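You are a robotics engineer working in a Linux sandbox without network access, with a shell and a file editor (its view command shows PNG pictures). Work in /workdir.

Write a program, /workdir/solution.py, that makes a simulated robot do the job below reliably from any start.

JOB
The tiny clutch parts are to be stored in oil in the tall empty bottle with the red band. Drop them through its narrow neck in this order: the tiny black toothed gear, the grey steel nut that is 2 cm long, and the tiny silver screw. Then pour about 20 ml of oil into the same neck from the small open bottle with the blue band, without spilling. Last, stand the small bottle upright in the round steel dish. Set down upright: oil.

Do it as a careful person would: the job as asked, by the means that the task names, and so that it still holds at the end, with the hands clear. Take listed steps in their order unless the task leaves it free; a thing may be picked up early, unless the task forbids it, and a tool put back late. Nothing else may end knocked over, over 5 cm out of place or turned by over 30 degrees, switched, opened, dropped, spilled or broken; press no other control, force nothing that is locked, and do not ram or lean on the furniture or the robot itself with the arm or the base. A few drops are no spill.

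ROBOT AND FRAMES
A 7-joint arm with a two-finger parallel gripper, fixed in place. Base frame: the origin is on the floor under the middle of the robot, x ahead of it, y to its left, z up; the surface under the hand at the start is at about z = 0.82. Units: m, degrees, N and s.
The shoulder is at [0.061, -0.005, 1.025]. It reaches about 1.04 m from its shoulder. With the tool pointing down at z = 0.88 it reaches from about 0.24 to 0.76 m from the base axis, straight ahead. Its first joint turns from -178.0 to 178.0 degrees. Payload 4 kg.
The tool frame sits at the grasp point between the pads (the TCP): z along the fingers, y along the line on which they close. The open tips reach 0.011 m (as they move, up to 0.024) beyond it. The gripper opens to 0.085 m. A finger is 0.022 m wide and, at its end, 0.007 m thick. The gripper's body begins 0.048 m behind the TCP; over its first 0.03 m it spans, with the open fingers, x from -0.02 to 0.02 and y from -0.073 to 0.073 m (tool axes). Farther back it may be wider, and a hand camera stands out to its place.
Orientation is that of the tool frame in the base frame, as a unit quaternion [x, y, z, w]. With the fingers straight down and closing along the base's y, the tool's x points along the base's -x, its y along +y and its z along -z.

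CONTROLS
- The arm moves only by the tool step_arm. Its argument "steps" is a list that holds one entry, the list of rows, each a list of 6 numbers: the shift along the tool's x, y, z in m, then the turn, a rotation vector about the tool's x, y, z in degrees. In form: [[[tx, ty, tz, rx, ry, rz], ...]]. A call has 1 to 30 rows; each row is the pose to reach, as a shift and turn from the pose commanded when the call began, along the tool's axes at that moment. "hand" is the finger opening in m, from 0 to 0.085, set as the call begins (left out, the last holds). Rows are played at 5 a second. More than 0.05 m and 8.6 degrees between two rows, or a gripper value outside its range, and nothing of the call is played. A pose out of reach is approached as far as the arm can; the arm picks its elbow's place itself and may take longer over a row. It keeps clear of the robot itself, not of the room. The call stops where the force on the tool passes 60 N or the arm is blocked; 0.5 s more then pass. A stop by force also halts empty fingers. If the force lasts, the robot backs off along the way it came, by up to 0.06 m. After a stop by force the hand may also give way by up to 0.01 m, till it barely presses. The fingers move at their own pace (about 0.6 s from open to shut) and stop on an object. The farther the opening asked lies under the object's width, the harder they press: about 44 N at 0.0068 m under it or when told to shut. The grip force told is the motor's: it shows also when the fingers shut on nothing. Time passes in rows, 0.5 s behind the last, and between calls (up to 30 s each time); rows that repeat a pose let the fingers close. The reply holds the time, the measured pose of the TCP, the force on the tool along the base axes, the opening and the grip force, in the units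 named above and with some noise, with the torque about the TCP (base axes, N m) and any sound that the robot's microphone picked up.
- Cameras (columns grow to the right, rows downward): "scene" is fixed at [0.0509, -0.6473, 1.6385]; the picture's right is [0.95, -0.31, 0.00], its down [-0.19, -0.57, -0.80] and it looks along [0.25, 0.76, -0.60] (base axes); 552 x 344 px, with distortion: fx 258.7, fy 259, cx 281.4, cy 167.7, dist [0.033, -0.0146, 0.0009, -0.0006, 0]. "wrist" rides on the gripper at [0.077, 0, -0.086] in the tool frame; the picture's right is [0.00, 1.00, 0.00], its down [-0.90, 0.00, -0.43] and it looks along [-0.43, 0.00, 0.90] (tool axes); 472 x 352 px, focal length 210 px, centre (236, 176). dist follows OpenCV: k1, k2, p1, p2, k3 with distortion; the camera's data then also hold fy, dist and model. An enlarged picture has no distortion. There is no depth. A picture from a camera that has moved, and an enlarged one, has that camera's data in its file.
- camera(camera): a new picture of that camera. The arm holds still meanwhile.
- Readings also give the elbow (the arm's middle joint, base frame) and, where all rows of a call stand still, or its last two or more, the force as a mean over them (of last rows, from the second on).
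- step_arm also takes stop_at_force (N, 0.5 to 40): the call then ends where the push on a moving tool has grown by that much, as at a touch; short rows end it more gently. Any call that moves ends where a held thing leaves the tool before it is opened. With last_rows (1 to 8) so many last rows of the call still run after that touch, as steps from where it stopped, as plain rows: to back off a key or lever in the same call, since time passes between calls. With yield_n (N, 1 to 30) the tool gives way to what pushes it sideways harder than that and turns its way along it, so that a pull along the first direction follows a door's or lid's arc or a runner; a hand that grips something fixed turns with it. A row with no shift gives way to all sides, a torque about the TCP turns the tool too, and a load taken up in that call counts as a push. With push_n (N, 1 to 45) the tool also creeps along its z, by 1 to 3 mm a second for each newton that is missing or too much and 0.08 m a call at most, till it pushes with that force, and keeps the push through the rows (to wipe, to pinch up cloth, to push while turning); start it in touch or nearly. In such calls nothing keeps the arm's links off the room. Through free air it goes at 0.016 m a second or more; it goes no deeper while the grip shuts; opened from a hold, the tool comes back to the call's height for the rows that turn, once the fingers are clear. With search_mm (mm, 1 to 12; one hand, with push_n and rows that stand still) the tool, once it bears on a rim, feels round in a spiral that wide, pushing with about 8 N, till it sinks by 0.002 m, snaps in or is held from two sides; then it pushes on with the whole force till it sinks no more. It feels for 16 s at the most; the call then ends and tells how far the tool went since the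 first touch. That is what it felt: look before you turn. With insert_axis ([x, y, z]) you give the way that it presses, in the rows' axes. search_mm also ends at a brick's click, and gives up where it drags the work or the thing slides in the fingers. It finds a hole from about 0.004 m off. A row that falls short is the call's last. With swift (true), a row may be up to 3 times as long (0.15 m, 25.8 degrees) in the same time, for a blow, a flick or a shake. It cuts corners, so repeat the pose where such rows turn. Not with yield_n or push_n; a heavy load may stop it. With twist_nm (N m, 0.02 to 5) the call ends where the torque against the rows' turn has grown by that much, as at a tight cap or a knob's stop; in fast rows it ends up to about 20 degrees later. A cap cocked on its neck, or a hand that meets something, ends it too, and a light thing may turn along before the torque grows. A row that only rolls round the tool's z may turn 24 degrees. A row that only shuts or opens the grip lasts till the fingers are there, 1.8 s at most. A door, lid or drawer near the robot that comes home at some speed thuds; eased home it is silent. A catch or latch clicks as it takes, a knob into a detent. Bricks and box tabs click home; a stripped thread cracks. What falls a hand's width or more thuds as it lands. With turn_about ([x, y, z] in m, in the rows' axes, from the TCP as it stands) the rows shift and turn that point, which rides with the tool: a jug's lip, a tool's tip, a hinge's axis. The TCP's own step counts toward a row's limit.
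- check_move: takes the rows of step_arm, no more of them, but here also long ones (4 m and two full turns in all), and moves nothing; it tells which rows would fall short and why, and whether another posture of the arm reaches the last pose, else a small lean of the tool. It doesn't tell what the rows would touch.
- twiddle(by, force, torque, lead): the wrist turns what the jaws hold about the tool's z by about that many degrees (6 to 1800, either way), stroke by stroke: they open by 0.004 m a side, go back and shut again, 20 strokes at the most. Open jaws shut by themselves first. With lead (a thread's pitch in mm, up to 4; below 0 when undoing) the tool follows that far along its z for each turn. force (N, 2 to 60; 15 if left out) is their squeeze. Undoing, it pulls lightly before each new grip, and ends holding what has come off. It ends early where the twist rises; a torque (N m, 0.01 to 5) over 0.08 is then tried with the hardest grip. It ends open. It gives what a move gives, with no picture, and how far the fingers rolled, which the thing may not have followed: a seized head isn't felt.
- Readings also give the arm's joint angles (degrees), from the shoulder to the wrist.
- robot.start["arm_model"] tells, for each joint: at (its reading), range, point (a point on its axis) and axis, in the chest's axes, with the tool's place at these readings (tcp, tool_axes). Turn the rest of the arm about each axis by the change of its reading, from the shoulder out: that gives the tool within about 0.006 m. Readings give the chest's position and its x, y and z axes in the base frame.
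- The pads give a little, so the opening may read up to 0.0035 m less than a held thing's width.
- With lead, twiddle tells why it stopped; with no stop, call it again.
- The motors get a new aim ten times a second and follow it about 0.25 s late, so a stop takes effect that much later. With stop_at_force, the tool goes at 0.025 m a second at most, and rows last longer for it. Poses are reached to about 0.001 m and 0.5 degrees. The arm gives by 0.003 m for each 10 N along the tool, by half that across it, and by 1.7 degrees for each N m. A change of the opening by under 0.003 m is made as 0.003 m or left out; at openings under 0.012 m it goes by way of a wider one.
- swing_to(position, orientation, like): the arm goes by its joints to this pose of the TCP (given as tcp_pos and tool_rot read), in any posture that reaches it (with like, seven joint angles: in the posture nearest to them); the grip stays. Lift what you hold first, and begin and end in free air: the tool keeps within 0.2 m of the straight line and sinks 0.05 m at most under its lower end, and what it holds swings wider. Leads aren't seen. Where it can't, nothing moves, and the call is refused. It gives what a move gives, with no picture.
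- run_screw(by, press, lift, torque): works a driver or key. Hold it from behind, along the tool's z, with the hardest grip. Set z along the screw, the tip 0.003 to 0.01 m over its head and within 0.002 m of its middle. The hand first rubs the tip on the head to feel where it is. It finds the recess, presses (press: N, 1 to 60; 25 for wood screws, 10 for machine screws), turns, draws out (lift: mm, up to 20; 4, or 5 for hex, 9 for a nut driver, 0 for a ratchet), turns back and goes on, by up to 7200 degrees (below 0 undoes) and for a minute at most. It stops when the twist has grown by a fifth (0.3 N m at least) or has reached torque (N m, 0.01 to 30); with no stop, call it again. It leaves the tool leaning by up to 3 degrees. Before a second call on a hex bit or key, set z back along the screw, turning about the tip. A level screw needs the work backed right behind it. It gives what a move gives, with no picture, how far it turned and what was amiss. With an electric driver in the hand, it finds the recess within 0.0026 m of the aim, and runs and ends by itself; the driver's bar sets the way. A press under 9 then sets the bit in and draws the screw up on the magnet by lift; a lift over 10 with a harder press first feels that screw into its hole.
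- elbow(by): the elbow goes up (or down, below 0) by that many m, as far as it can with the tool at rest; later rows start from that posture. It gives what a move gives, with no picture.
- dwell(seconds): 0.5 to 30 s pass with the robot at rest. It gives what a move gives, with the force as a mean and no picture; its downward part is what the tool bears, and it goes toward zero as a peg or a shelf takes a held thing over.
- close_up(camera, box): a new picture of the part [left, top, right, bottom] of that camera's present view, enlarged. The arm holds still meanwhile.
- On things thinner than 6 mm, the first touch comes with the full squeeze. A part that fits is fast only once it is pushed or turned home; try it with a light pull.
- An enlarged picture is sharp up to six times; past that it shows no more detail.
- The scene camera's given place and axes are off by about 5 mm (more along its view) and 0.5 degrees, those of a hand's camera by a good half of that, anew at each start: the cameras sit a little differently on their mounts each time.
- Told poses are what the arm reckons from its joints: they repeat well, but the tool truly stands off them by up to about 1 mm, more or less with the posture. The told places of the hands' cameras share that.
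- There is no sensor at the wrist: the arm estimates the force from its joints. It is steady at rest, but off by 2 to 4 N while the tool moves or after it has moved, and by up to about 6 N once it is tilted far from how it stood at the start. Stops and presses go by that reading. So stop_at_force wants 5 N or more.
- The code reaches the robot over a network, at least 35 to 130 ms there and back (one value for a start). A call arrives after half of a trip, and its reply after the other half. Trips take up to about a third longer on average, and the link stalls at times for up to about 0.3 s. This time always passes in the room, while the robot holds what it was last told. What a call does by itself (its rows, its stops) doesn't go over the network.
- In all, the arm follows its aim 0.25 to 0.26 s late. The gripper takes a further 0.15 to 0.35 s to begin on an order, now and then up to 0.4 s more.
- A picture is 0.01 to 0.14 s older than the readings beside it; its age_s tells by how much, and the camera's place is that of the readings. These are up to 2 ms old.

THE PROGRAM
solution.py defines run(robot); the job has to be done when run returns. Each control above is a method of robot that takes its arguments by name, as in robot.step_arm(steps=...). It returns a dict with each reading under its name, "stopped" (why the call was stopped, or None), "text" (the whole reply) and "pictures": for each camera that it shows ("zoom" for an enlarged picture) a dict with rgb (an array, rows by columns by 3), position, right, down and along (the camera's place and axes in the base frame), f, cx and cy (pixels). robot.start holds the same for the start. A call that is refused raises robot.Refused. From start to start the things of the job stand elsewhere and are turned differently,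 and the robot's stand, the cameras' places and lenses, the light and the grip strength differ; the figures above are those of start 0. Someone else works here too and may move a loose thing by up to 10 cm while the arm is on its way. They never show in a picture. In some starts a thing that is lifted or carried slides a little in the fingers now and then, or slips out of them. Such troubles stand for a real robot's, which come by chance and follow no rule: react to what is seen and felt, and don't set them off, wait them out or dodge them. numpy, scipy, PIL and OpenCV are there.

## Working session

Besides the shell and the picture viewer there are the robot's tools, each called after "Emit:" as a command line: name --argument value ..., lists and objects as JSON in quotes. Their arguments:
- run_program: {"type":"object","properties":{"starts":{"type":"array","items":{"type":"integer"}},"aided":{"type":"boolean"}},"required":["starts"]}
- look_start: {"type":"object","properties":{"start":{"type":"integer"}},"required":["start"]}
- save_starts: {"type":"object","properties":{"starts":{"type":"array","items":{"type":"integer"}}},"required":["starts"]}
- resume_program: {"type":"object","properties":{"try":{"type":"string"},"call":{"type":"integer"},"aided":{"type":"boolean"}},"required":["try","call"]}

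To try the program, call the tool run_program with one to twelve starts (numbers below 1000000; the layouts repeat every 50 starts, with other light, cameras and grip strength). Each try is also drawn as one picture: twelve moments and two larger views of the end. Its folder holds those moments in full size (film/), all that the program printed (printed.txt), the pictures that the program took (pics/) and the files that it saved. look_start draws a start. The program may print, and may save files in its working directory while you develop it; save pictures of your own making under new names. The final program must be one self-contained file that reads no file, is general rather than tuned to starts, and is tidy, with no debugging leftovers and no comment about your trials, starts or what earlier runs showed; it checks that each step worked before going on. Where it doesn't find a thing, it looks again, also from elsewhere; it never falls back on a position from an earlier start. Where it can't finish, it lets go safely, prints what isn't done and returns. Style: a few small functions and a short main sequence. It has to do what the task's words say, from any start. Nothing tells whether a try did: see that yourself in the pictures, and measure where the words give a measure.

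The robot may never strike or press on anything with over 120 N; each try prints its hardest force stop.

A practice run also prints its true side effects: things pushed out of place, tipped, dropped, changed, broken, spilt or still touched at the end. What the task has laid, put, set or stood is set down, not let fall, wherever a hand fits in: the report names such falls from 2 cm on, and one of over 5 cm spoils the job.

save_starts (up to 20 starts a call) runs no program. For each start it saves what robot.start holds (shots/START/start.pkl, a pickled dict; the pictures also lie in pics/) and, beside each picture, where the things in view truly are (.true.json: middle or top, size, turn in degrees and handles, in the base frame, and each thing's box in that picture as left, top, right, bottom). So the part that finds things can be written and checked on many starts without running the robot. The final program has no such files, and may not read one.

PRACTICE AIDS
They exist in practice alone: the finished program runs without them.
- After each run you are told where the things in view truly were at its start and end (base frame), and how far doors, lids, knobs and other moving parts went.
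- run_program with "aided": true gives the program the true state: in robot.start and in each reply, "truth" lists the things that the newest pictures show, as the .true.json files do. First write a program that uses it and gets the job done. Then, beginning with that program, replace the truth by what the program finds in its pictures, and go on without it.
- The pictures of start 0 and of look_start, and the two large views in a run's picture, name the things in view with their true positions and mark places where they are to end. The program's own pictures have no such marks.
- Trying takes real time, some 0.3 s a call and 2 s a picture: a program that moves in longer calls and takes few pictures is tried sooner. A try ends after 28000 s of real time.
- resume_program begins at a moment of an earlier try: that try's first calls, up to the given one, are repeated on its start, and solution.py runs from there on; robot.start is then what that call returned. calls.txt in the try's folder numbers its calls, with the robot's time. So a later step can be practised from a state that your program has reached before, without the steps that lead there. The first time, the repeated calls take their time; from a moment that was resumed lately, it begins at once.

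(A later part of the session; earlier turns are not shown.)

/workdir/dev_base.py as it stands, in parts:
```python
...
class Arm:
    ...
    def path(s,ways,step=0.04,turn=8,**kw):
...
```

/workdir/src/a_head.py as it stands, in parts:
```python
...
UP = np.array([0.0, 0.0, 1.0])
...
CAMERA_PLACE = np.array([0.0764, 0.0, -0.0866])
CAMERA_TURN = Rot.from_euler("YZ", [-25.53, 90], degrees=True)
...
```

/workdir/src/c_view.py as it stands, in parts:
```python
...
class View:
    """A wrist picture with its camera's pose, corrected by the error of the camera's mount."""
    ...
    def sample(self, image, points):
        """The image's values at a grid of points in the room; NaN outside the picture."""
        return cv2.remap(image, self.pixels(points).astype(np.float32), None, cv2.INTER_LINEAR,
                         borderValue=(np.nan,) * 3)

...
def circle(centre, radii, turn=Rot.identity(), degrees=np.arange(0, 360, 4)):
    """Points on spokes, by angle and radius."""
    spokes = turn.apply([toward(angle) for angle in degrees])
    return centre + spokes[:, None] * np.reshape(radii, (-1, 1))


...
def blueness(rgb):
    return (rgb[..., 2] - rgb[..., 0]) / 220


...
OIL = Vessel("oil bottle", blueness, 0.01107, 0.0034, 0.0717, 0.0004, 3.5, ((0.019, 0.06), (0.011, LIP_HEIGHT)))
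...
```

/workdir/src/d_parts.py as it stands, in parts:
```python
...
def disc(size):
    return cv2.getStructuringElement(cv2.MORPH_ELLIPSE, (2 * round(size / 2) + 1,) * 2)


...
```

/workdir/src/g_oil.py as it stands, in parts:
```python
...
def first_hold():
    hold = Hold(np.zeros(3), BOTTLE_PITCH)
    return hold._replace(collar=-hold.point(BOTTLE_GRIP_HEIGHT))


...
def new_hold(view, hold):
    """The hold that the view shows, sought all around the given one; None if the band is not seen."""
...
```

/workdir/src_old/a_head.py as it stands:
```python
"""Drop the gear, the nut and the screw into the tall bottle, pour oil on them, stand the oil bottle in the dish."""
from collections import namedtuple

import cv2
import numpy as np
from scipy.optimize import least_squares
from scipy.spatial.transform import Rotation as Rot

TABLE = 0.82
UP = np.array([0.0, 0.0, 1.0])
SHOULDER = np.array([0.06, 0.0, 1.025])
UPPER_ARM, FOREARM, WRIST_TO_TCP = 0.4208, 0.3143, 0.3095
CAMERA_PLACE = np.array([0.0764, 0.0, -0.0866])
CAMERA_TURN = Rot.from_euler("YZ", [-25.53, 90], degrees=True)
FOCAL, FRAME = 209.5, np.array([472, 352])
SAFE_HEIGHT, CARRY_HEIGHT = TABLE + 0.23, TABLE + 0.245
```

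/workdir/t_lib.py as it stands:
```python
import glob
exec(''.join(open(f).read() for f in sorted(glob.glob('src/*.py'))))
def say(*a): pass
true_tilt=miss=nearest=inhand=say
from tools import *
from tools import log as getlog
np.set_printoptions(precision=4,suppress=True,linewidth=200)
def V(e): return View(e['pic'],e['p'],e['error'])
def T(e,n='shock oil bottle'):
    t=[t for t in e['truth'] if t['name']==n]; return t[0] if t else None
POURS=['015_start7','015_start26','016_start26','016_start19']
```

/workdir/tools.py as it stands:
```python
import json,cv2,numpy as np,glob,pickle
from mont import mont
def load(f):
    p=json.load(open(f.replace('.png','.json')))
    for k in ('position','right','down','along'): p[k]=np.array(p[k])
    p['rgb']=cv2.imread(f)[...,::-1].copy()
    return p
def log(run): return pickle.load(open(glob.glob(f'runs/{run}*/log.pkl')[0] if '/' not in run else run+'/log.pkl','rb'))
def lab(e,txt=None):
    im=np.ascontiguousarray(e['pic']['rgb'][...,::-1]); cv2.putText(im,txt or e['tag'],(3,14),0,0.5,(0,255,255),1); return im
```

View /workdir/m.png

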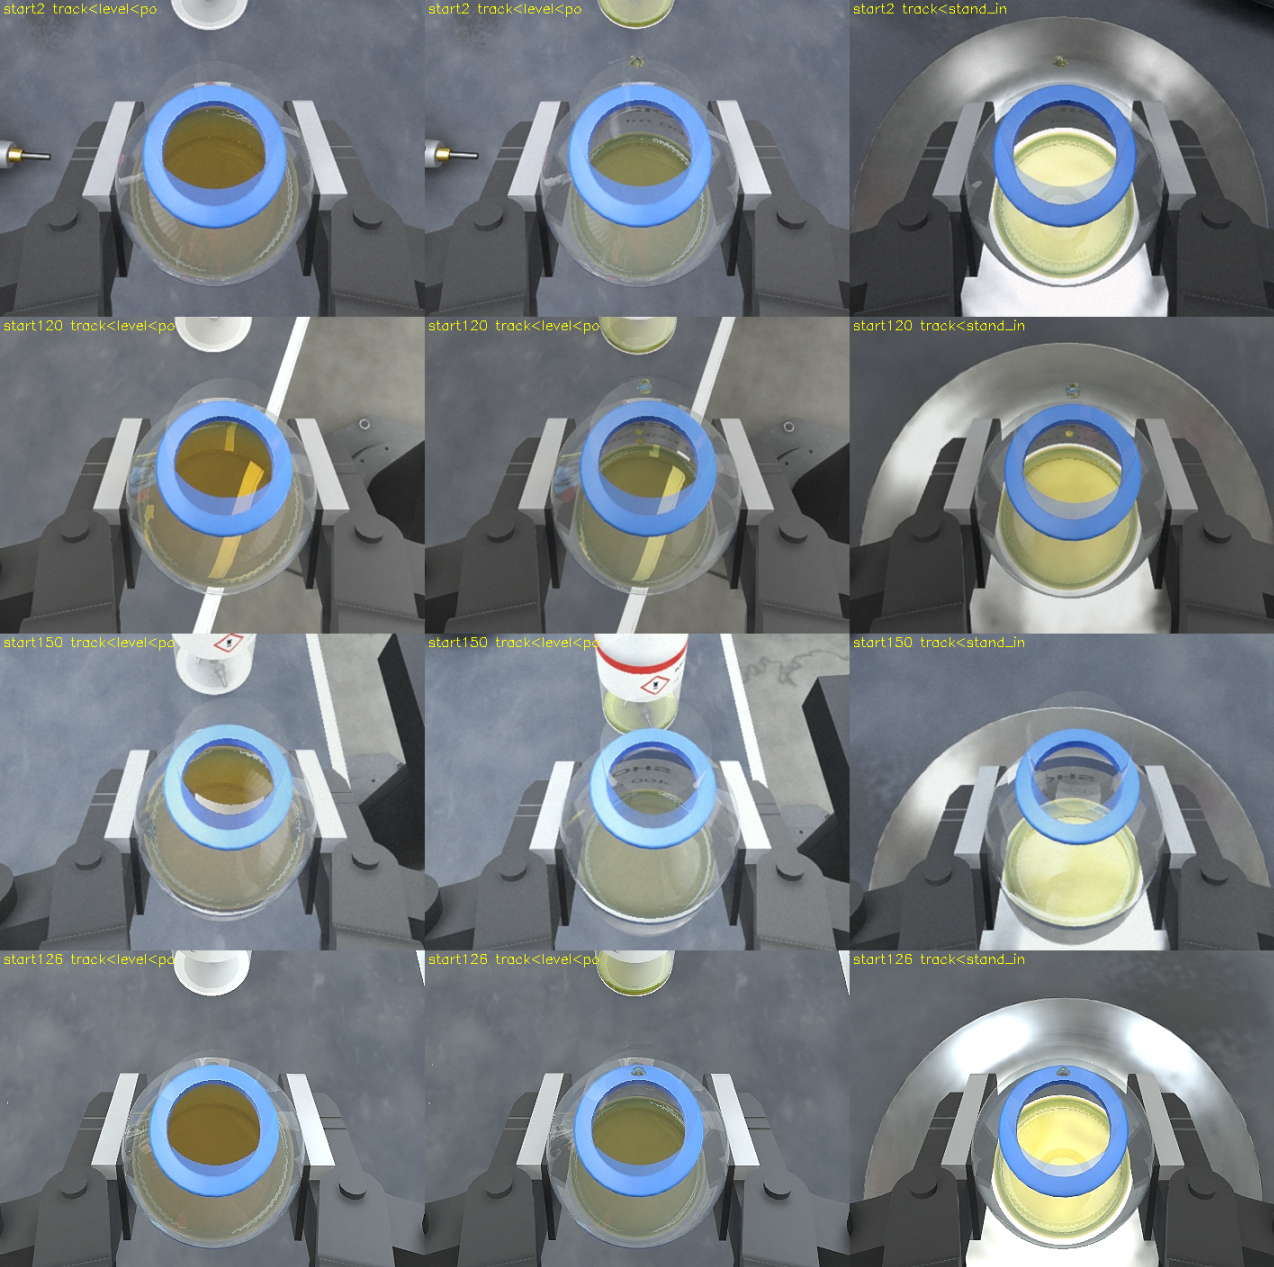

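```bash
cd /workdir && ls runs/032_start2/pics | wc -l; ls runs/032_start2/pics | tail -8; cat runs/032_start2/pics/$(ls runs/032_start2/pics | grep json | tail -1); echo; tail -5 runs/032_start2/calls.txt; ls runs/032_start2/film; du -sh runs; df -h . | tail -1
```

```text
350
446_zoom.json
446_zoom.png
448_zoom.json
448_zoom.png
457_zoom.json
457_zoom.png
459_zoom.json
459_zoom.png
{"position": [0.5762, -0.2947, 1.1391], "right": [-0.499, -0.8666, 0.0047], "down": [-0.7804, 0.4516, 0.4326], "along": [-0.3769, 0.2121, -0.9016], "f": 419.0, "cx": 236.0, "cy": 352.0, "age_s": 0.048}
410 567.9 s swing_to
411 571.5 s step_arm
412 571.5 s close_up
413 573.9 s step_arm
414 574.0 s close_up
00_0s.png
01_28s.png
02_52s.png
03_87s.png
04_110s.png
05_146s.png
06_183s.png
07_233s.png
08_295s.png
09_385s.png
10_481s.png
11_574s.png
12G	runs
/dev/vda        252G   14G   68G  17% /
```

```bash
cd /workdir && cat > t_check.py <<'E'
"""Offline judge from a try's pics/ alone: oil level before and after, and a montage of the tall bottle's bottom."""
from t_lib import *
import sys,re,os
from multiprocessing import Pool
def yellowness(rgb): return (rgb[..., :2].mean(-1) - rgb[..., 2]) / (rgb[..., 1] + rgb[..., 2] + 40)
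def view_of(f):
    p=load(f); told=Rot.from_matrix(np.column_stack([p['right'],p['down'],p['along']])); tool=told*CAMERA_TURN.inv()
    v=View(p,p['position']-tool.apply(CAMERA_PLACE),np.zeros(6)); v.name=os.path.basename(f)[:3]
    v.pitch=np.degrees(np.arccos(np.clip(-tool.apply(UP)[2],-1,1))); v.pitch=90-v.pitch if tool.apply([1,0,0])[2]>0 else 90+v.pitch
    return v
def gauge(v):
    hold=new_hold(v,first_hold())
    if hold is None or abs(hold.pitch-v.pitch)>7: return None
    c=v.tcp+v.tool.apply(hold.collar); rgb=cv2.GaussianBlur(v.rgb,(0,0),0.8); Y=yellowness(rgb)
    Y[cv2.dilate((blueness(rgb)>0.2).astype(np.uint8),disc(7))>0]=np.nan
    axis=(v.tool*hold.turn).apply(UP); best=[]
    for h in np.arange(0.012,0.057,0.00025):
        ring=circle(c-(OIL.top-h)*axis,0.0178+np.array([-0.0004,0.0004]),degrees=np.arange(0,360,3))
        sh=np.array([[x,y,0] for x in np.arange(-0.002,0.0021,0.00025) for y in np.arange(-0.002,0.0021,0.00025)])
        s=v.sample(Y,(ring[None]+sh[:,None,None]).reshape(len(sh),-1,3)).reshape(len(sh),-1,2)
        e=np.clip(s[...,0]-s[...,1],-0.06,0.06); sc=np.nansum(e,1)/(np.isfinite(e).sum(1)+15)
        best.append((sc.max(),h))
    s,h=max(best); return round(1000*h,1),round(float(s),3)
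def job(r):
    V_=[view_of(f) for f in sorted(glob.glob(r+'/pics/*_zoom.png'),key=lambda f:int(os.path.basename(f).split('_')[0]))]
    tr=[v for v in V_ if 505<v.f<540 and 17<v.pitch and v.name>'000']
    side=[i for i,v in enumerate(V_) if 17<v.pitch<45 and 505<v.f<540]
    poured=[i for i,v in enumerate(V_) if v.pitch>112 and 505<v.f<540 and side and i>side[0]]
    if not poured: return r,None,None,None,[]
    A=[gauge(V_[i]) for i in side if i<poured[0]][-4:]; B=[gauge(V_[i]) for i in side if i>poured[-1]][-3:]
    A=[a for a in A if a]; B=[b for b in B if b]
    ml=np.median([a[0] for a in A])-max(B,key=lambda b:b[1])[0] if A and B else None
    return r,A,B,ml,[V_[i].picture['rgb'] for i in range(len(V_)) if side[0]<i<poured[0] and V_[i].f>690][:1]
if __name__=='__main__':
    with Pool(2) as p:
        R=p.map(job,sorted(sum((glob.glob(f'runs/{a}*') for a in sys.argv[1:]),[])))
    for r,A,B,ml,_ in R: print(r[5:],'before',A,'after',B,'ML',ml and round(0.995*ml,1))
    m=[0.995*x[3] for x in R if x[3]]; print('mean',np.mean(m),'sd',np.std(m))
E
time python t_check.py 031 032 2>&1 | sed 's/np.float64//g'
```

```text
031_start111 before [((41.8), 0.048), ((42.0), 0.047), ((42.0), 0.048), ((42.0), 0.048)] after [((23.8), 0.048), ((24.8), 0.052), ((24.5), 0.052)] ML 17.1
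031_start112 before [((43.5), 0.045), ((43.3), 0.045), ((43.5), 0.045), ((43.0), 0.046)] after [((24.0), 0.045), ((24.3), 0.052), ((24.8), 0.052)] ML 19.0
031_start113 before [((47.5), 0.049), ((47.5), 0.049), ((47.5), 0.049), ((47.8), 0.049)] after [((28.0), 0.049), ((27.3), 0.051), ((27.8), 0.051)] ML 20.1
031_start116 before [((48.5), 0.043), ((48.3), 0.043), ((48.0), 0.043), ((48.0), 0.044)] after [((24.5), 0.033), ((42.5), 0.029), ((27.3), 0.033)] ML 23.5
031_start117 before [((50.8), 0.049), ((50.5), 0.049), ((50.5), 0.049), ((50.3), 0.049)] after [((31.3), 0.048), ((30.8), 0.05), ((31.0), 0.051)] ML 19.4
031_start118 before [((40.8), 0.049), ((40.8), 0.049), ((40.8), 0.049), ((40.5), 0.048)] after [((21.0), 0.045), ((19.8), 0.052), ((20.0), 0.052)] ML 20.9
031_start119 before [((50.8), 0.04), ((50.5), 0.04), ((50.8), 0.04), ((50.5), 0.042)] after [((30.8), 0.042), ((30.0), 0.044), ((28.8), 0.045)] ML 21.7
031_start2 before [((42.3), 0.045), ((42.3), 0.044), ((42.3), 0.044), ((42.0), 0.044)] after [((21.0), 0.044), ((21.5), 0.051), ((21.0), 0.052)] ML 21.2
031_start22 before [((42.5), 0.039), ((42.0), 0.039), ((41.3), 0.039), ((41.8), 0.038)] after [((20.3), 0.049), ((19.0), 0.048), ((19.5), 0.048)] ML 21.5
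031_start23 before [((39.3), 0.04), ((39.3), 0.04), ((39.5), 0.04), ((39.0), 0.04)] after [((19.0), 0.042), ((18.3), 0.052), ((17.5), 0.052)] ML 20.9
031_start28 before [((39.8), 0.039), ((39.8), 0.039), ((39.8), 0.039), ((40.0), 0.04)] after [((20.5), 0.048), ((21.3), 0.052), ((22.3), 0.052)] ML 18.4
031_start5 before [((51.0), 0.041), ((51.0), 0.041), ((51.0), 0.041), ((51.0), 0.041)] after [((32.8), 0.041), ((29.3), 0.046), ((30.5), 0.045)] ML 21.6
032_start116 before [((48.3), 0.044), ((48.3), 0.044), ((48.3), 0.044), ((47.8), 0.044)] after [((28.3), 0.034), ((21.8), 0.034), ((29.5), 0.032)] ML 19.9
032_start120 before [((44.8), 0.045), ((44.5), 0.045), ((44.5), 0.046), ((44.3), 0.047)] after [((24.0), 0.043), ((24.0), 0.052), ((22.5), 0.052)] ML 20.4
032_start121 before [((41.8), 0.042), ((41.8), 0.042), ((41.8), 0.042), ((41.8), 0.042)] after [((20.8), 0.047), ((21.0), 0.052), ((20.8), 0.052)] ML 20.7
032_start124 before [((51.0), 0.042), ((51.3), 0.041), ((51.3), 0.041), ((51.3), 0.045)] after [((31.8), 0.04), ((30.8), 0.046), ((30.5), 0.044)] ML 20.4
032_start125 before [((48.0), 0.044), ((48.0), 0.044), ((48.0), 0.044), ((48.0), 0.044)] after [((26.8), 0.045), ((25.0), 0.048), ((25.0), 0.049)] ML 22.9
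032_start126 before [((46.0), 0.048), ((46.0), 0.048), ((46.0), 0.048), ((45.8), 0.047)] after [((24.5), 0.049), ((24.8), 0.051), ((24.5), 0.051)] ML 21.1
032_start127 before [((49.5), 0.043), ((49.5), 0.043), ((49.5), 0.043), ((50.0), 0.044)] after [((28.3), 0.046), ((28.3), 0.051), ((28.8), 0.051)] ML 21.1
032_start128 before [((49.5), 0.042), ((49.8), 0.042), ((49.8), 0.042), ((49.8), 0.042)] after [((26.8), 0.045), ((26.5), 0.051), ((26.3), 0.051)] ML 23.2
032_start129 before [((48.3), 0.045), ((48.5), 0.045), ((48.5), 0.045), ((48.5), 0.044)] after [((25.0), 0.046), ((23.5), 0.049), ((24.0), 0.049)] ML 24.9
032_start150 before [((46.0), 0.042), ((46.0), 0.043), ((46.0), 0.043), ((46.0), 0.041)] after [((23.8), 0.035), ((17.5), 0.039), ((25.3), 0.032)] ML 28.4
032_start151 before [((49.3), 0.046), ((49.5), 0.045), ((49.5), 0.045), ((49.8), 0.046)] after [((29.5), 0.04), ((23.3), 0.045), ((27.5), 0.045)] ML 26.1
032_start2 before [((42.0), 0.049), ((42.0), 0.049), ((42.0), 0.049), ((42.3), 0.049)] after [((21.3), 0.049), ((21.0), 0.052), ((21.5), 0.052)] ML 20.9
mean 21.467124999999996 sd 2.387136128467192
real	2m45.586s
user	3m49.367s
sys	1m13.861s
```

```bash
cd /workdir && ls && cat src/a_head.py && cat build.py
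```

```text
build.py
collect1.py
dev_base.py
dev_dose.py
dev_fall.py
dev_hook.py
dev_inject.py
dev_nut.py
dev_resume.py
dev_screw.py
err.pkl
exp_fall.py
exp_pour.py
exp_screw.py
lean.txt
lean_data.pkl
lib0.py
lib1.py
lsthings.py
m.png
m1.png
m2.png
m_scene0.png
m_scene1.png
m_wrist0.png
m_wrist1.png
mont.py
pics
runs
shots
sol_v1_dev.py
solution.py
src
src_old
start0
t_badfit.py
t_blue.py
t_blue2.py
t_body.py
t_cal.py
t_cal2.py
t_check.py
t_feat.py
t_fit.py
t_fit2.py
t_hand.py
t_lean.py
t_lean2.py
t_lean3.py
t_lean4.py
t_lean5.py
t_lean6.py
t_lean7.py
t_lean8.py
t_lean9.py
t_level.py
t_lib.py
t_mat.py
t_norm.py
t_off.py
t_plan.py
t_reach.py
t_res.py
t_ring.py
t_seg.py
t_show.py
t_small.py
t_sum.py
t_track.py
t_vp.py
tools.py
vol.py
"""Drop the gear, the nut and the screw into the tall bottle, pour oil on them, stand the oil bottle in the dish.

Everything is found with the wrist camera: the vessels by their rings, the parts by their size and look. The oil is
dosed by tilting on for a set angle after it shows in the small bottle's neck. Units are metres and degrees.
"""
from collections import namedtuple
from itertools import product

import cv2
import numpy as np
from scipy.optimize import least_squares
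from scipy.spatial.transform import Rotation as Rot

# the robot
UP = np.array([0.0, 0.0, 1.0])
SHOULDER = np.array([0.06, 0.0, 1.025])
UPPER_ARM, FOREARM, WRIST_TO_TCP, TIP = 0.4208, 0.3143, 0.3095, 0.024
CAMERA_PLACE = np.array([0.0764, 0.0, -0.0866])
CAMERA_TURN = Rot.from_euler("YZ", [-25.53, 90], degrees=True)
FOCAL, FRAME = 209.5, np.array([472, 352])

# the table, the things and how they are handled
TABLE = 0.82
MIDDLE = np.array([0.47, 0.0, TABLE])
SAFE_HEIGHT, CARRY_HEIGHT = TABLE + 0.23, TABLE + 0.25
NECK_TOP, DISH_FLOOR = 0.168, 0.004
LIP_HEIGHT, LIP_RADIUS = 0.088, 0.0075
PART_OPENING, BOTTLE_OPENING, BOTTLE_GRIP_HEIGHT, BOTTLE_PITCH = 0.015, 0.056, 0.035, 40
OIL_ML, ML_PER_DEGREE, DEGREES_TO_LIP = 20, 2.05, 3.35


class Trouble(Exception):
    """A step did not work."""


class Slip(Trouble):
    """What the fingers held has left them."""
import sys,glob,re
core=''.join(open(f).read() for f in sorted(glob.glob('src/*.py')))
if len(sys.argv)>1 and sys.argv[1]=='final':
    core=''.join(l for l in core.splitlines(True) if not l.rstrip().endswith('#DEV'))
else:
    core+=''.join('\n\n'+open(f).read() for f in sys.argv[1:])+open('dev_hook.py').read()
open('solution.py','w').write(core); compile(core,'solution.py','exec'); print(len(core.splitlines()),'lines')
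```

```bash
cd /workdir; cat t_check.py
```

```text
"""Offline judge from a try's pics/ alone: oil level before and after, and a montage of the tall bottle's bottom."""
from t_lib import *
import sys,re,os
from multiprocessing import Pool
def yellowness(rgb): return (rgb[..., :2].mean(-1) - rgb[..., 2]) / (rgb[..., 1] + rgb[..., 2] + 40)
def view_of(f):
    p=load(f); told=Rot.from_matrix(np.column_stack([p['right'],p['down'],p['along']])); tool=told*CAMERA_TURN.inv()
    v=View(p,p['position']-tool.apply(CAMERA_PLACE),np.zeros(6)); v.name=os.path.basename(f)[:3]
    v.pitch=np.degrees(np.arccos(np.clip(-tool.apply(UP)[2],-1,1))); v.pitch=90-v.pitch if tool.apply([1,0,0])[2]>0 else 90+v.pitch
    return v
def gauge(v):
    hold=new_hold(v,first_hold())
    if hold is None or abs(hold.pitch-v.pitch)>7: return None
    c=v.tcp+v.tool.apply(hold.collar); rgb=cv2.GaussianBlur(v.rgb,(0,0),0.8); Y=yellowness(rgb)
    Y[cv2.dilate((blueness(rgb)>0.2).astype(np.uint8),disc(7))>0]=np.nan
    axis=(v.tool*hold.turn).apply(UP); best=[]
    for h in np.arange(0.012,0.057,0.00025):
        ring=circle(c-(OIL.top-h)*axis,0.0178+np.array([-0.0004,0.0004]),degrees=np.arange(0,360,3))
        sh=np.array([[x,y,0] for x in np.arange(-0.002,0.0021,0.00025) for y in np.arange(-0.002,0.0021,0.00025)])
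        s=v.sample(Y,(ring[None]+sh[:,None,None]).reshape(len(sh),-1,3)).reshape(len(sh),-1,2)
        e=np.clip(s[...,0]-s[...,1],-0.06,0.06); sc=np.nansum(e,1)/(np.isfinite(e).sum(1)+15)
        best.append((sc.max(),h))
    s,h=max(best); return round(1000*h,1),round(float(s),3)
def job(r):
    V_=[view_of(f) for f in sorted(glob.glob(r+'/pics/*_zoom.png'),key=lambda f:int(os.path.basename(f).split('_')[0]))]
    tr=[v for v in V_ if 505<v.f<540 and 17<v.pitch and v.name>'000']
    side=[i for i,v in enumerate(V_) if 17<v.pitch<45 and 505<v.f<540]
    poured=[i for i,v in enumerate(V_) if v.pitch>112 and 505<v.f<540 and side and i>side[0]]
    if not poured: return r,None,None,None,[]
    A=[gauge(V_[i]) for i in side if i<poured[0]][-4:]; B=[gauge(V_[i]) for i in side if i>poured[-1]][-3:]
    A=[a for a in A if a]; B=[b for b in B if b]
    ml=np.median([a[0] for a in A])-max(B,key=lambda b:b[1])[0] if A and B else None
    return r,A,B,ml,[V_[i].picture['rgb'] for i in range(len(V_)) if side[0]<i<poured[0] and V_[i].f>690][:1]
if __name__=='__main__':
    with Pool(2) as p:
        R=p.map(job,sorted(sum((glob.glob(f'runs/{a}*') for a in sys.argv[1:]),[])))
    for r,A,B,ml,_ in R: print(r[5:],'before',A,'after',B,'ML',ml and round(0.995*ml,1))
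    m=[0.995*x[3] for x in R if x[3]]; print('mean',np.mean(m),'sd',np.std(m))
```

```bash
cd /workdir && sed -i 's/20, 2.05, 3.35/20, 2.05, 3.2/' src/a_head.py && python build.py final && sed -n 30,470p solution.py
```

```text
899 lines


class Trouble(Exception):
    """A step did not work."""


class Slip(Trouble):
    """What the fingers held has left them."""


# ---------------------------------------------------------------- poses

class Pose(namedtuple("Pose", "point heading pitch")):
    """The TCP's place, with the fingers pointing along `heading` and `pitch` degrees down, the camera on top."""

    @property
    def turn(self):
        return Rot.from_euler("ZYZ", [self.heading, 90 + self.pitch, 180], degrees=True)

    def shifted(self, by):
        return self._replace(point=self.point + by)

    def at_height(self, z):
        return self._replace(point=np.r_[self.point[:2], z])

    def backed(self, by):
        return self.shifted(self.turn.apply([0, 0, -by]))


def bringing(offset, target, heading, pitch):
    """The pose that brings a point of the tool frame to the target."""
    pose = Pose(np.array(target), heading, pitch)
    return pose.shifted(-pose.turn.apply(offset))


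def toward(heading):
    return np.array([np.cos(np.radians(heading)), np.sin(np.radians(heading)), 0.0])


def bearing(point):
    return np.degrees(np.arctan2(point[1] - SHOULDER[1], point[0] - SHOULDER[0]))


def apart(a, b):
    return np.hypot(a[0] - b[0], a[1] - b[1])


def count_near(point, others, radius):
    return sum(apart(point, other) < radius for other in others)


def joints(pose):
    """The joint angles that reach the pose with the elbow up."""
    wrist = pose.backed(WRIST_TO_TCP).point - SHOULDER
    bend = np.arccos(np.clip((wrist @ wrist - UPPER_ARM ** 2 - FOREARM ** 2) / (2 * UPPER_ARM * FOREARM), -1, 1))
    swing = np.arctan2(wrist[1], wrist[0])
    lean = (np.arctan2(np.hypot(*wrist[:2]), wrist[2])
            - np.arctan2(FOREARM * np.sin(bend), UPPER_ARM + FOREARM * np.cos(bend)))
    hand = (Rot.from_euler("ZY", [swing, lean + bend]).inv() * pose.turn * Rot.from_euler("z", np.pi)).as_euler("ZYZ")
    return np.degrees([swing, lean, 0, bend, -hand[0], hand[1], -hand[2]])


def reachable(*poses):
    for pose in poses:
        angles = joints(pose)
        if (np.abs(angles) > [120, 120, 1, 138, 150, 114, 170]).any() or angles[3] < 14 or angles[5] < 12:
            return False
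        if apart(pose.backed(WRIST_TO_TCP).point, SHOULDER) < 0.08:
            return False
    return True


def between(start, goal, count):
    return [Pose(*(a + (b - a) * k / count for a, b in zip(start, goal))) for k in range(1, count + 1)]


def at_reach(pose, reach):
    return pose._replace(point=SHOULDER + reach * toward(bearing(pose.point))).at_height(pose.point[2])


def arc(start, goal):
    """Poses on an arc about the shoulder."""
    reaches = np.linspace(apart(start.point, SHOULDER), apart(goal.point, SHOULDER), 7)[1:]
    angles = np.linspace(bearing(start.point), bearing(goal.point), 7)[1:]
    return [pose._replace(point=SHOULDER + reach * toward(angle)).at_height(pose.point[2])
            for pose, reach, angle in zip(between(start, goal, 6), reaches, angles)]


def way(start, goal):
    """The arc between two poses, or a wider one where the hand has room to turn."""
    if reachable(*arc(start, goal)):
        return arc(start, goal)
    return [at_reach(start, 0.48), *arc(at_reach(start, 0.48), at_reach(goal, 0.48)), goal]


def lifted(pose, z):
    """The pose raised to z, leaning outward as far as the arm's reach asks."""
    options = [pose.at_height(max(z, pose.point[2]))._replace(pitch=pose.pitch - lean) for lean in (0, 7, 14, 21, 28)]
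    return next(filter(reachable, options), options[0]) if pose.pitch > 60 else options[0]


# ---------------------------------------------------------------- room for the hand

def hand_balls(pose, opening):
    """Centres and radii of balls that cover the fingers, the hand and the forearm."""
    y, z = opening / 2, np.interp(opening, [0.016, 0.06, 0.085], [TIP, 0.019, 0.011])
    half = [(x, y + 0.0035, z - 0.0035, 0.0035) for x in (-0.0075, 0, 0.0075)]
    half += [(x, y + 0.009, z - 0.012, 0.005) for x in (-0.004, 0.004)]
    half += [(0, y + 0.01, z - 0.035, 0.012), (0, 0.042 + y / 3, -0.055, 0.019), (0, 0, -0.09, 0.042),
             (0.08, 0.02, -0.1, 0.026), (-0.038, 0.012, -0.1, 0.025), (0.05, 0.02, -0.16, 0.036),
             (0, 0, -0.16, 0.047), (0, 0, -0.21, 0.05), (0, 0, -0.26, 0.055), (0, 0, -WRIST_TO_TCP, 0.06)]
    balls = np.vstack([half, np.array(half) * [1, -1, 1, 1]])
    swing, lean = np.radians(joints(pose)[:2])
    elbow = SHOULDER + UPPER_ARM * Rot.from_euler("ZY", [swing, lean]).apply(UP)
    forearm = np.linspace(pose.backed(WRIST_TO_TCP).point, elbow, 5)
    return np.vstack([pose.point + pose.turn.apply(balls[:, :3]), forearm]), np.r_[balls[:, 3], [0.06] * 5]


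def room(pose, opening, places):
    """The least gap between the arm and the vessels, given as {vessel: place}."""
    centres, radii = hand_balls(pose, opening)
    gaps = [np.hypot(np.maximum(np.hypot(*(centres - place)[:, :2].T) - radius, 0),
                     np.maximum(centres[:, 2] - TABLE - top, 0)) - radii
            for vessel, place in places.items() for radius, top in vessel.outline]
    return np.min(gaps, initial=1.0)


# ---------------------------------------------------------------- the arm

class Arm:
    """The arm with its gripper and camera, where it has seen the vessels, and how it holds the oil bottle."""

    def __init__(self, robot):
        self.robot, self.reply = robot, robot.start
        self.error, self.places, self.hold, self.firm = np.zeros(6), {}, None, False
        self.part_place, self.blocked, self.taken_at, self.last_tilt = MIDDLE, [], None, None

    @property
    def pose(self):
        point, axes = np.array(self.reply["tcp_pos"]), Rot.from_quat(self.reply["tool_rot"]).as_matrix().T
        heading = np.degrees(np.arctan2(axes[1][1], axes[1][0])) + 90
        heading = (heading - bearing(point) + 180) % 360 - 180 + bearing(point)
        return Pose(point, heading, np.degrees(np.arctan2(-axes[2][2], axes[2] @ toward(heading))))

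    @property
    def side(self):
        return 1 if self.pose.heading > bearing(self.pose.point) else -1

    @property
    def holding(self):
        return self.reply["width"] > 0.002 and self.reply["finger_force"] > 5

    def swing(self, pose):
        """Go to the pose by the joints, from high above the bottles, and end with the elbow up."""
        self.play([lifted(self.pose, CARRY_HEIGHT)])
        self.reply = self.robot.swing_to(position=pose.point.tolist(), orientation=pose.turn.as_quat().tolist(),
                                         like=joints(pose).tolist())

    def play(self, goals, step=0.04, turn=7.0, **options):
        """Go through the goals on straight lines; return the poses that were not reached."""
        if self.holding:
            step, turn = min(step, 0.025), min(turn, 5)
        poses = [self.pose]
        for goal in goals:
            last = poses[-1]
            rows = max(np.linalg.norm(goal.point - last.point) / step,
                       np.hypot(goal.heading - last.heading, goal.pitch - last.pitch) / turn)
            poses += between(last, goal, int(rows) + 1)
        for first in range(1, len(poses), 29):
            part, here = poses[first:first + 29], self.pose.point
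            back = Rot.from_quat(self.reply["tool_rot"]).inv()
            rows = [[*back.apply(p.point - here), *(back * p.turn).as_rotvec(degrees=True)] for p in part + part[-1:]]
            self.reply = self.robot.step_arm(steps=[np.array(rows).tolist()], **options)
            if self.reply["stopped"] or np.linalg.norm(self.pose.point - part[-1].point) > 0.005:
                return poses[first + np.argmin([np.linalg.norm(p.point - self.pose.point) for p in part]):]
        return []

    def go(self, *goals, **options):
        """Move through free air, or with stop_at_force until something is touched."""
        for _ in range(3):
            loaded = self.holding
            goals = self.play(goals, **options)
            if loaded and not self.holding:
                raise Slip("what the fingers held slipped out")
            stop = self.reply["stopped"] or ""
            if not goals or "stop_at_force" in options and "left the tool" not in stop:
                return
            if stop and "left the tool" not in stop:
                break
        raise Trouble("the arm did not get where it was sent")

    def rise(self):
        start, height = self.pose, CARRY_HEIGHT if self.hold else SAFE_HEIGHT
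        if start.point[2] < height - 0.01:
            self.go(lifted(start, min(start.point[2] + 0.06, height)), lifted(start, height))

    def travel(self, goal):
        """Go to the goal by a way above the bottles."""
        self.rise()
        if abs(self.reply["joint angles"][2]) > 45 and not self.holding:
            self.swing(lifted(self.pose, CARRY_HEIGHT))
        above = lifted(goal, CARRY_HEIGHT if self.hold else SAFE_HEIGHT)
        self.go(*way(self.pose, above), lifted(goal, min(goal.point[2] + 0.06, above.point[2])), goal)

    def grip(self, opening):
        self.reply = self.robot.step_arm(steps=[[[0.0] * 6] * 5], hand=opening)

    def look(self, point, zoom):
        """An enlarged picture about the point."""
        local = CAMERA_TURN.inv().apply(self.pose.turn.inv().apply(point - self.pose.point) - CAMERA_PLACE)
        size = np.ceil(FRAME / zoom)
        corner = np.clip(np.round(FRAME / 2 + FOCAL * local[:2] / local[2] - size / 2), 0, FRAME - size)
        reply = self.robot.close_up(camera="wrist", box=np.r_[corner, corner + size].astype(int).tolist())
        return View(reply["pictures"]["zoom"], self.pose.point, self.error)


# ---------------------------------------------------------------- pictures

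class View:
    """A wrist picture with its camera's pose, corrected by the error of the camera's mount."""

    def __init__(self, picture, tcp, error):
        self.picture, self.tcp = picture, np.array(tcp)
        self.rgb = picture["rgb"].astype(np.float32)
        told = Rot.from_matrix(np.column_stack([picture["right"], picture["down"], picture["along"]]))
        self.tool = told * CAMERA_TURN.inv()
        self.origin = self.tcp + self.tool.apply(CAMERA_PLACE + error[:3])
        self.axes = (told * Rot.from_rotvec(error[3:])).as_matrix()
        self.f, self.middle = picture["f"], np.array([picture["cx"], picture["cy"]]) - 0.5

    def pixels(self, points):
        local = (points - self.origin) @ self.axes
        return self.middle + self.f * local[..., :2] / np.maximum(local[..., 2:], 1e-6)

    def points(self, pixels, on, normal=UP):
        """Where the rays through the pixels meet the plane that holds the point `on`."""
        rays = np.insert((pixels - self.middle) / self.f, 2, 1.0, axis=-1) @ self.axes.T
        return self.origin + rays * (((on - self.origin) @ normal) / (rays @ normal))[..., None]

    def sample(self, image, points):
        """The image's values at a grid of points in the room; NaN outside the picture."""
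        return cv2.remap(image, self.pixels(points).astype(np.float32), None, cv2.INTER_LINEAR,
                         borderValue=(np.nan,) * 3)

    def plan(self, height, step):
        """A level grid of points at this height above the table that covers the picture."""
        corners = self.points(FRAME * np.array([[0, 0], [0, 1], [1, 0], [1, 1]]), (TABLE + height) * UP)
        x, y = (np.arange(low, high, step) for low, high in zip(corners.min(0)[:2], corners.max(0)[:2]))
        return np.stack(np.meshgrid(x, y, [TABLE + height], indexing="ij"), -1)[:, :, 0]


def patch(centre, reach, turn=Rot.identity()):
    """A square grid of points, a millimetre apart."""
    n = np.arange(-reach, reach, 0.001)
    return centre + np.stack(np.meshgrid(n, n, [0.0]), -1)[:, :, 0] @ turn.as_matrix().T


def circle(centre, radii, turn=Rot.identity(), degrees=np.arange(0, 360, 4)):
    """Points on spokes, by angle and radius."""
    spokes = turn.apply([toward(angle) for angle in degrees])
    return centre + spokes[:, None] * np.reshape(radii, (-1, 1))


def redness(rgb):
    return (rgb[..., 0] - rgb[..., 1:].max(-1)) / 220


def blueness(rgb):
    return (rgb[..., 2] - rgb[..., 0]) / 220


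def edginess(rgb):
    slope = np.hypot(*np.gradient(np.log(cv2.GaussianBlur(rgb, (0, 0), 0.8) + 30), axis=(0, 1)))
    return np.minimum(10 * slope.max(-1), 0.4)


# ---------------------------------------------------------------- the vessels, each known by a ring

# how the ring shows, its measures, the zoom to see it with, and the vessel's outline as (radius, height) steps
Vessel = namedtuple("Vessel", "name mark radius width top thickness zoom outline")
TALL = Vessel("tall bottle", redness, 0.01491, 0.003, 0.1525, 0.0012, 3.5,
              ((0.034, 0.115), (0.026, 0.135), (0.015, NECK_TOP)))
OIL = Vessel("oil bottle", blueness, 0.01107, 0.0034, 0.0717, 0.0004, 3.5, ((0.019, 0.06), (0.011, LIP_HEIGHT)))
DISH = Vessel("dish", edginess, 0.059, 0.003, 0.025, 0.0, 2, ((0.058, 0.025),))
# the rings that give each vessel away from afar
CUES = {TALL: (TALL._replace(mark=edginess, radius=0.0355, top=0.112), TALL), OIL: (OIL,), DISH: (DISH,)}


def ring_guesses(view, vessel, grid, least):
    """The points of a millimetre grid about which the vessel's ring shows in most sectors, the best first."""
    image, r = np.nan_to_num(view.sample(vessel.mark(view.rgb), grid)).clip(0.05, 1), vessel.radius
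    n = np.arange(-round(1000 * r) - 4, round(1000 * r) + 5) / 1000
    radius, sector = np.hypot(*np.meshgrid(n, n)), np.floor(np.arctan2(*np.meshgrid(n, n)) * 6 / np.pi) % 12
    bands = [(r - vessel.width, r), (0.001, r - 0.005), (r + 0.001, r + 0.004)]
    score = 0
    for k in range(12):
        masks = [(sector == k) & (radius > inner) & (radius < outer) for inner, outer in bands]
        ring, *beside = (cv2.filter2D(image, -1, mask / mask.sum()) for mask in masks)
        score += np.clip((ring - np.max(beside, 0)) / 0.12, -1, 1) / 12
    score += 0.01 * cv2.blur(score, (5, 5))
    peaks = (score == cv2.dilate(score, np.ones((21, 21)))) & (score > least)
    return list(grid[peaks][np.argsort(-score[peaks])])


def outer_edge(view, image, centre, radius, span, turn):
    """Pixels at which the image falls most steeply on spokes that cross a circle."""
    spokes = circle(centre, radius + np.linspace(-span, span, 61), turn)
    profile = cv2.GaussianBlur(view.sample(image, spokes), (7, 1), 1.2)
    fall = np.nan_to_num(profile[:, :-6] - profile[:, 6:])
    weight = np.maximum(fall - 0.6 * fall.max(1, keepdims=True), 0)
    weight[np.abs(np.arange(fall.shape[1]) - fall.argmax(1)[:, None]) > 5] = 0
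    good = fall.max(1) > 0.07
    return view.pixels((spokes[good, 3:-3] * weight[good, :, None]).sum(1) / weight[good].sum(1)[:, None])


def ring_misfit(view, edge, centre, vessel, axis=UP):
    """How far the edge pixels lie outside the outline of the ring whose top is at `centre`, in mm."""
    faces = (centre, centre - vessel.thickness * axis)
    reach = [np.linalg.norm(view.points(edge, face, axis) - face, axis=1) for face in faces]
    return 1000 * (np.minimum(*reach) - vessel.radius)


def fit_ring(view, vessel, centre, turn=Rot.identity()):
    """The middle of the ring that is seen near `centre`, first sought in its plane, and the edge pixels on it."""
    def misfit(shift, axes):
        return ring_misfit(view, edge, centre + axes @ shift, vessel, turn.apply(UP))

    for span, scale, freedom in ((0.003, 0.5, 2), (0.002, 0.15, 3), (0.0015, 0.07, 3)):
        edge = outer_edge(view, vessel.mark(view.rgb), centre, vessel.radius, span, turn)
        if len(edge) < 30:
            return centre, ()
        axes = turn.as_matrix()[:, :freedom]
        fit = least_squares(misfit, np.zeros(freedom), loss="cauchy", f_scale=scale, x_scale=0.001, args=(axes,))
        centre = centre + axes @ fit.x
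    return centre, edge[np.abs(fit.fun) < 0.3]


def mount_error(sightings, place):
    """The error of the camera's mount that best explains sightings of the tall bottle, and the misfit left."""
    def misfits(x):
        top = np.r_[x[6:], TABLE + TALL.top]
        return np.concatenate([ring_misfit(View(view.picture, view.tcp, x[:6]), edge, top, TALL)
                               for view, edge in sightings] + [x[:3] / 0.003, x[3:6] / 0.005])
    fit = least_squares(misfits, np.r_[np.zeros(6), place[:2]], x_scale=0.001)
    return fit.x[:6], np.sqrt(np.mean(fit.fun ** 2))


# ---------------------------------------------------------------- the small parts

Blob = namedtuple("Blob", "point length width heading shade teeth hole")
Part = namedtuple("Part", "name lengths grips")
Grip = namedtuple("Grip", "point heading height cost")


def disc(size):
    return cv2.getStructuringElement(cv2.MORPH_ELLIPSE, (2 * round(size / 2) + 1,) * 2)


def things_mask(view, step):
    """A plan of the table: its grid, its brightness over the mat's, and where something lies on it."""
    grid = view.plan(0.003, step)
    grey = view.sample(cv2.GaussianBlur(view.rgb[..., 1:].mean(-1), (0, 0), 0.8), grid)
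    seen = np.isfinite(grey)
    grey = np.where(seen, grey / np.nanmedian(grey), 1).astype(np.float32)
    pixel = np.linalg.norm(view.origin - grid[seen].mean(0)) / view.f
    slope = np.hypot(*np.gradient(grey)) * pixel / step
    edges = (slope > max(0.03, 4 * np.median(slope[seen]))) | ~seen
    edges = cv2.morphologyEx(edges.astype(np.uint8), cv2.MORPH_CLOSE, disc(0.001 / step))
    _, labels, stats, _ = cv2.connectedComponentsWithStats(1 - edges, connectivity=4)
    mat = (stats[:, cv2.CC_STAT_AREA] * step ** 2 > 0.012 ** 2) & (np.arange(len(stats)) > 0)
    mat &= np.abs(np.bincount(labels.ravel(), grey.ravel()) / stats[:, cv2.CC_STAT_AREA] - 1) < 0.45
    mask = cv2.erode((~mat[labels]).astype(np.uint8), disc(3 * pixel / step))
    return grid, grey, cv2.morphologyEx(mask, cv2.MORPH_OPEN, disc(0.0018 / step))


def toothiness(view, point):
    """The share of the contrast on a small circle near the point that comes from ten teeth."""
    shares, grey = [], view.rgb.mean(-1)
    for shift in product(np.arange(-0.0012, 0.0013, 0.0003), np.arange(-0.0012, 0.0013, 0.0003), [0.005]):
        power = np.abs(np.fft.rfft(view.sample(grey, circle(point + shift, [0.0034, 0.0038])).mean(1))[1:]) ** 2
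        shares.append(power[9] / (power.sum() + 1))
    return max(shares)


def blobs(view, step, lengths):
    """The small things of such lengths that lie by themselves on the table, each heading toward its thinner end."""
    grid, grey, mask = things_mask(view, step)
    _, labels, stats, _ = cv2.connectedComponentsWithStats(mask)
    areas = stats[:, cv2.CC_STAT_AREA] * step ** 2
    for label in np.flatnonzero((areas > 0.0038 ** 2) & (areas < 0.018 ** 2)):
        points, shades = grid[labels == label], grey[labels == label]
        point = points.mean(0)
        axes = np.linalg.svd(points[:, :2] - point[:2], full_matrices=False)[2]
        spread = (points - point)[:, :2] @ axes.T
        length, width = np.ptp(spread, axis=0)
        heading = np.degrees(np.arctan2(*axes[0, ::-1])) + 180 * (spread[:, 0].max() < length / 2)
        if label and lengths[0] < length < lengths[1] and width < 0.016:
            radius = np.linalg.norm(points - point, axis=1)
            hole = np.percentile(shades[radius < 0.0022], 80) / np.percentile(shades, 80)
            yield Blob(np.r_[point[:2], TABLE], length, width, heading, np.percentile(shades, 70),
                       toothiness(view, point), hole)


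def clearance(view, points, step=0.0003):
    """How far the view shows the points to be from the things on the table; below zero where they may touch."""
    grid, _, mask = things_mask(view, step)
    gap = step * (cv2.distanceTransform(1 - mask, cv2.DIST_L2, 5) - cv2.distanceTransform(mask, cv2.DIST_L2, 5))
    cells = (view.points(view.pixels(points), grid[0, 0]) - grid[0, 0])[..., :2] / step
    cells = np.clip(cells.round(), 0, np.array(gap.shape) - 1).astype(int)
    return gap[cells[..., 0], cells[..., 1]]


def grips(blob, height, turns=range(0, 360, 5), back=0.0, cost=0.0):
    """Ways to pinch a blob `back` behind its middle, with the finger tips at this height above the table."""
    return [Grip(blob.point - back * toward(blob.heading), blob.heading + turn, height, cost) for turn in turns]


def gear_grips(blob):
    """The grips for the gear lying flat or on its side; None if the blob is something else."""
    if blob.width > 0.0075 and blob.length < 0.0115 and blob.teeth > 0.4:
        return grips(blob, 0.003)
    if blob.width > 0.0075 and blob.length < 0.014 and blob.shade < 0.9:
        return grips(blob, 0.001)


def nut_grips(blob):
    """The grips for the nut standing, or lying: then by its thick end, which is to go through the neck first."""
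    if blob.length < 0.0135 and blob.width > 0.0085 and blob.teeth < 0.3 and blob.hole > 0.7 and blob.shade > 0.9:
        return grips(blob, 0.0055)
    if 0.018 < blob.length and 0.008 < blob.width < 0.0135 and blob.shade < 1.5:
        return grips(blob, 0.001, (0, 180), back=0.0035)


def screw_grips(blob):
    """The grips for the screw lying, best by its sides, or standing on its head."""
    if 0.0075 < blob.length < 0.011 and 0.0045 < blob.width < 0.0072 and blob.shade > 1.15:
        return grips(blob, -0.0008, (0, 180)) + grips(blob, -0.0008, (90, 270), cost=0.01)
    if blob.length < 0.0065 and blob.width > 0.0045 and blob.shade > 1.5:
        return grips(blob, -0.0008)
```

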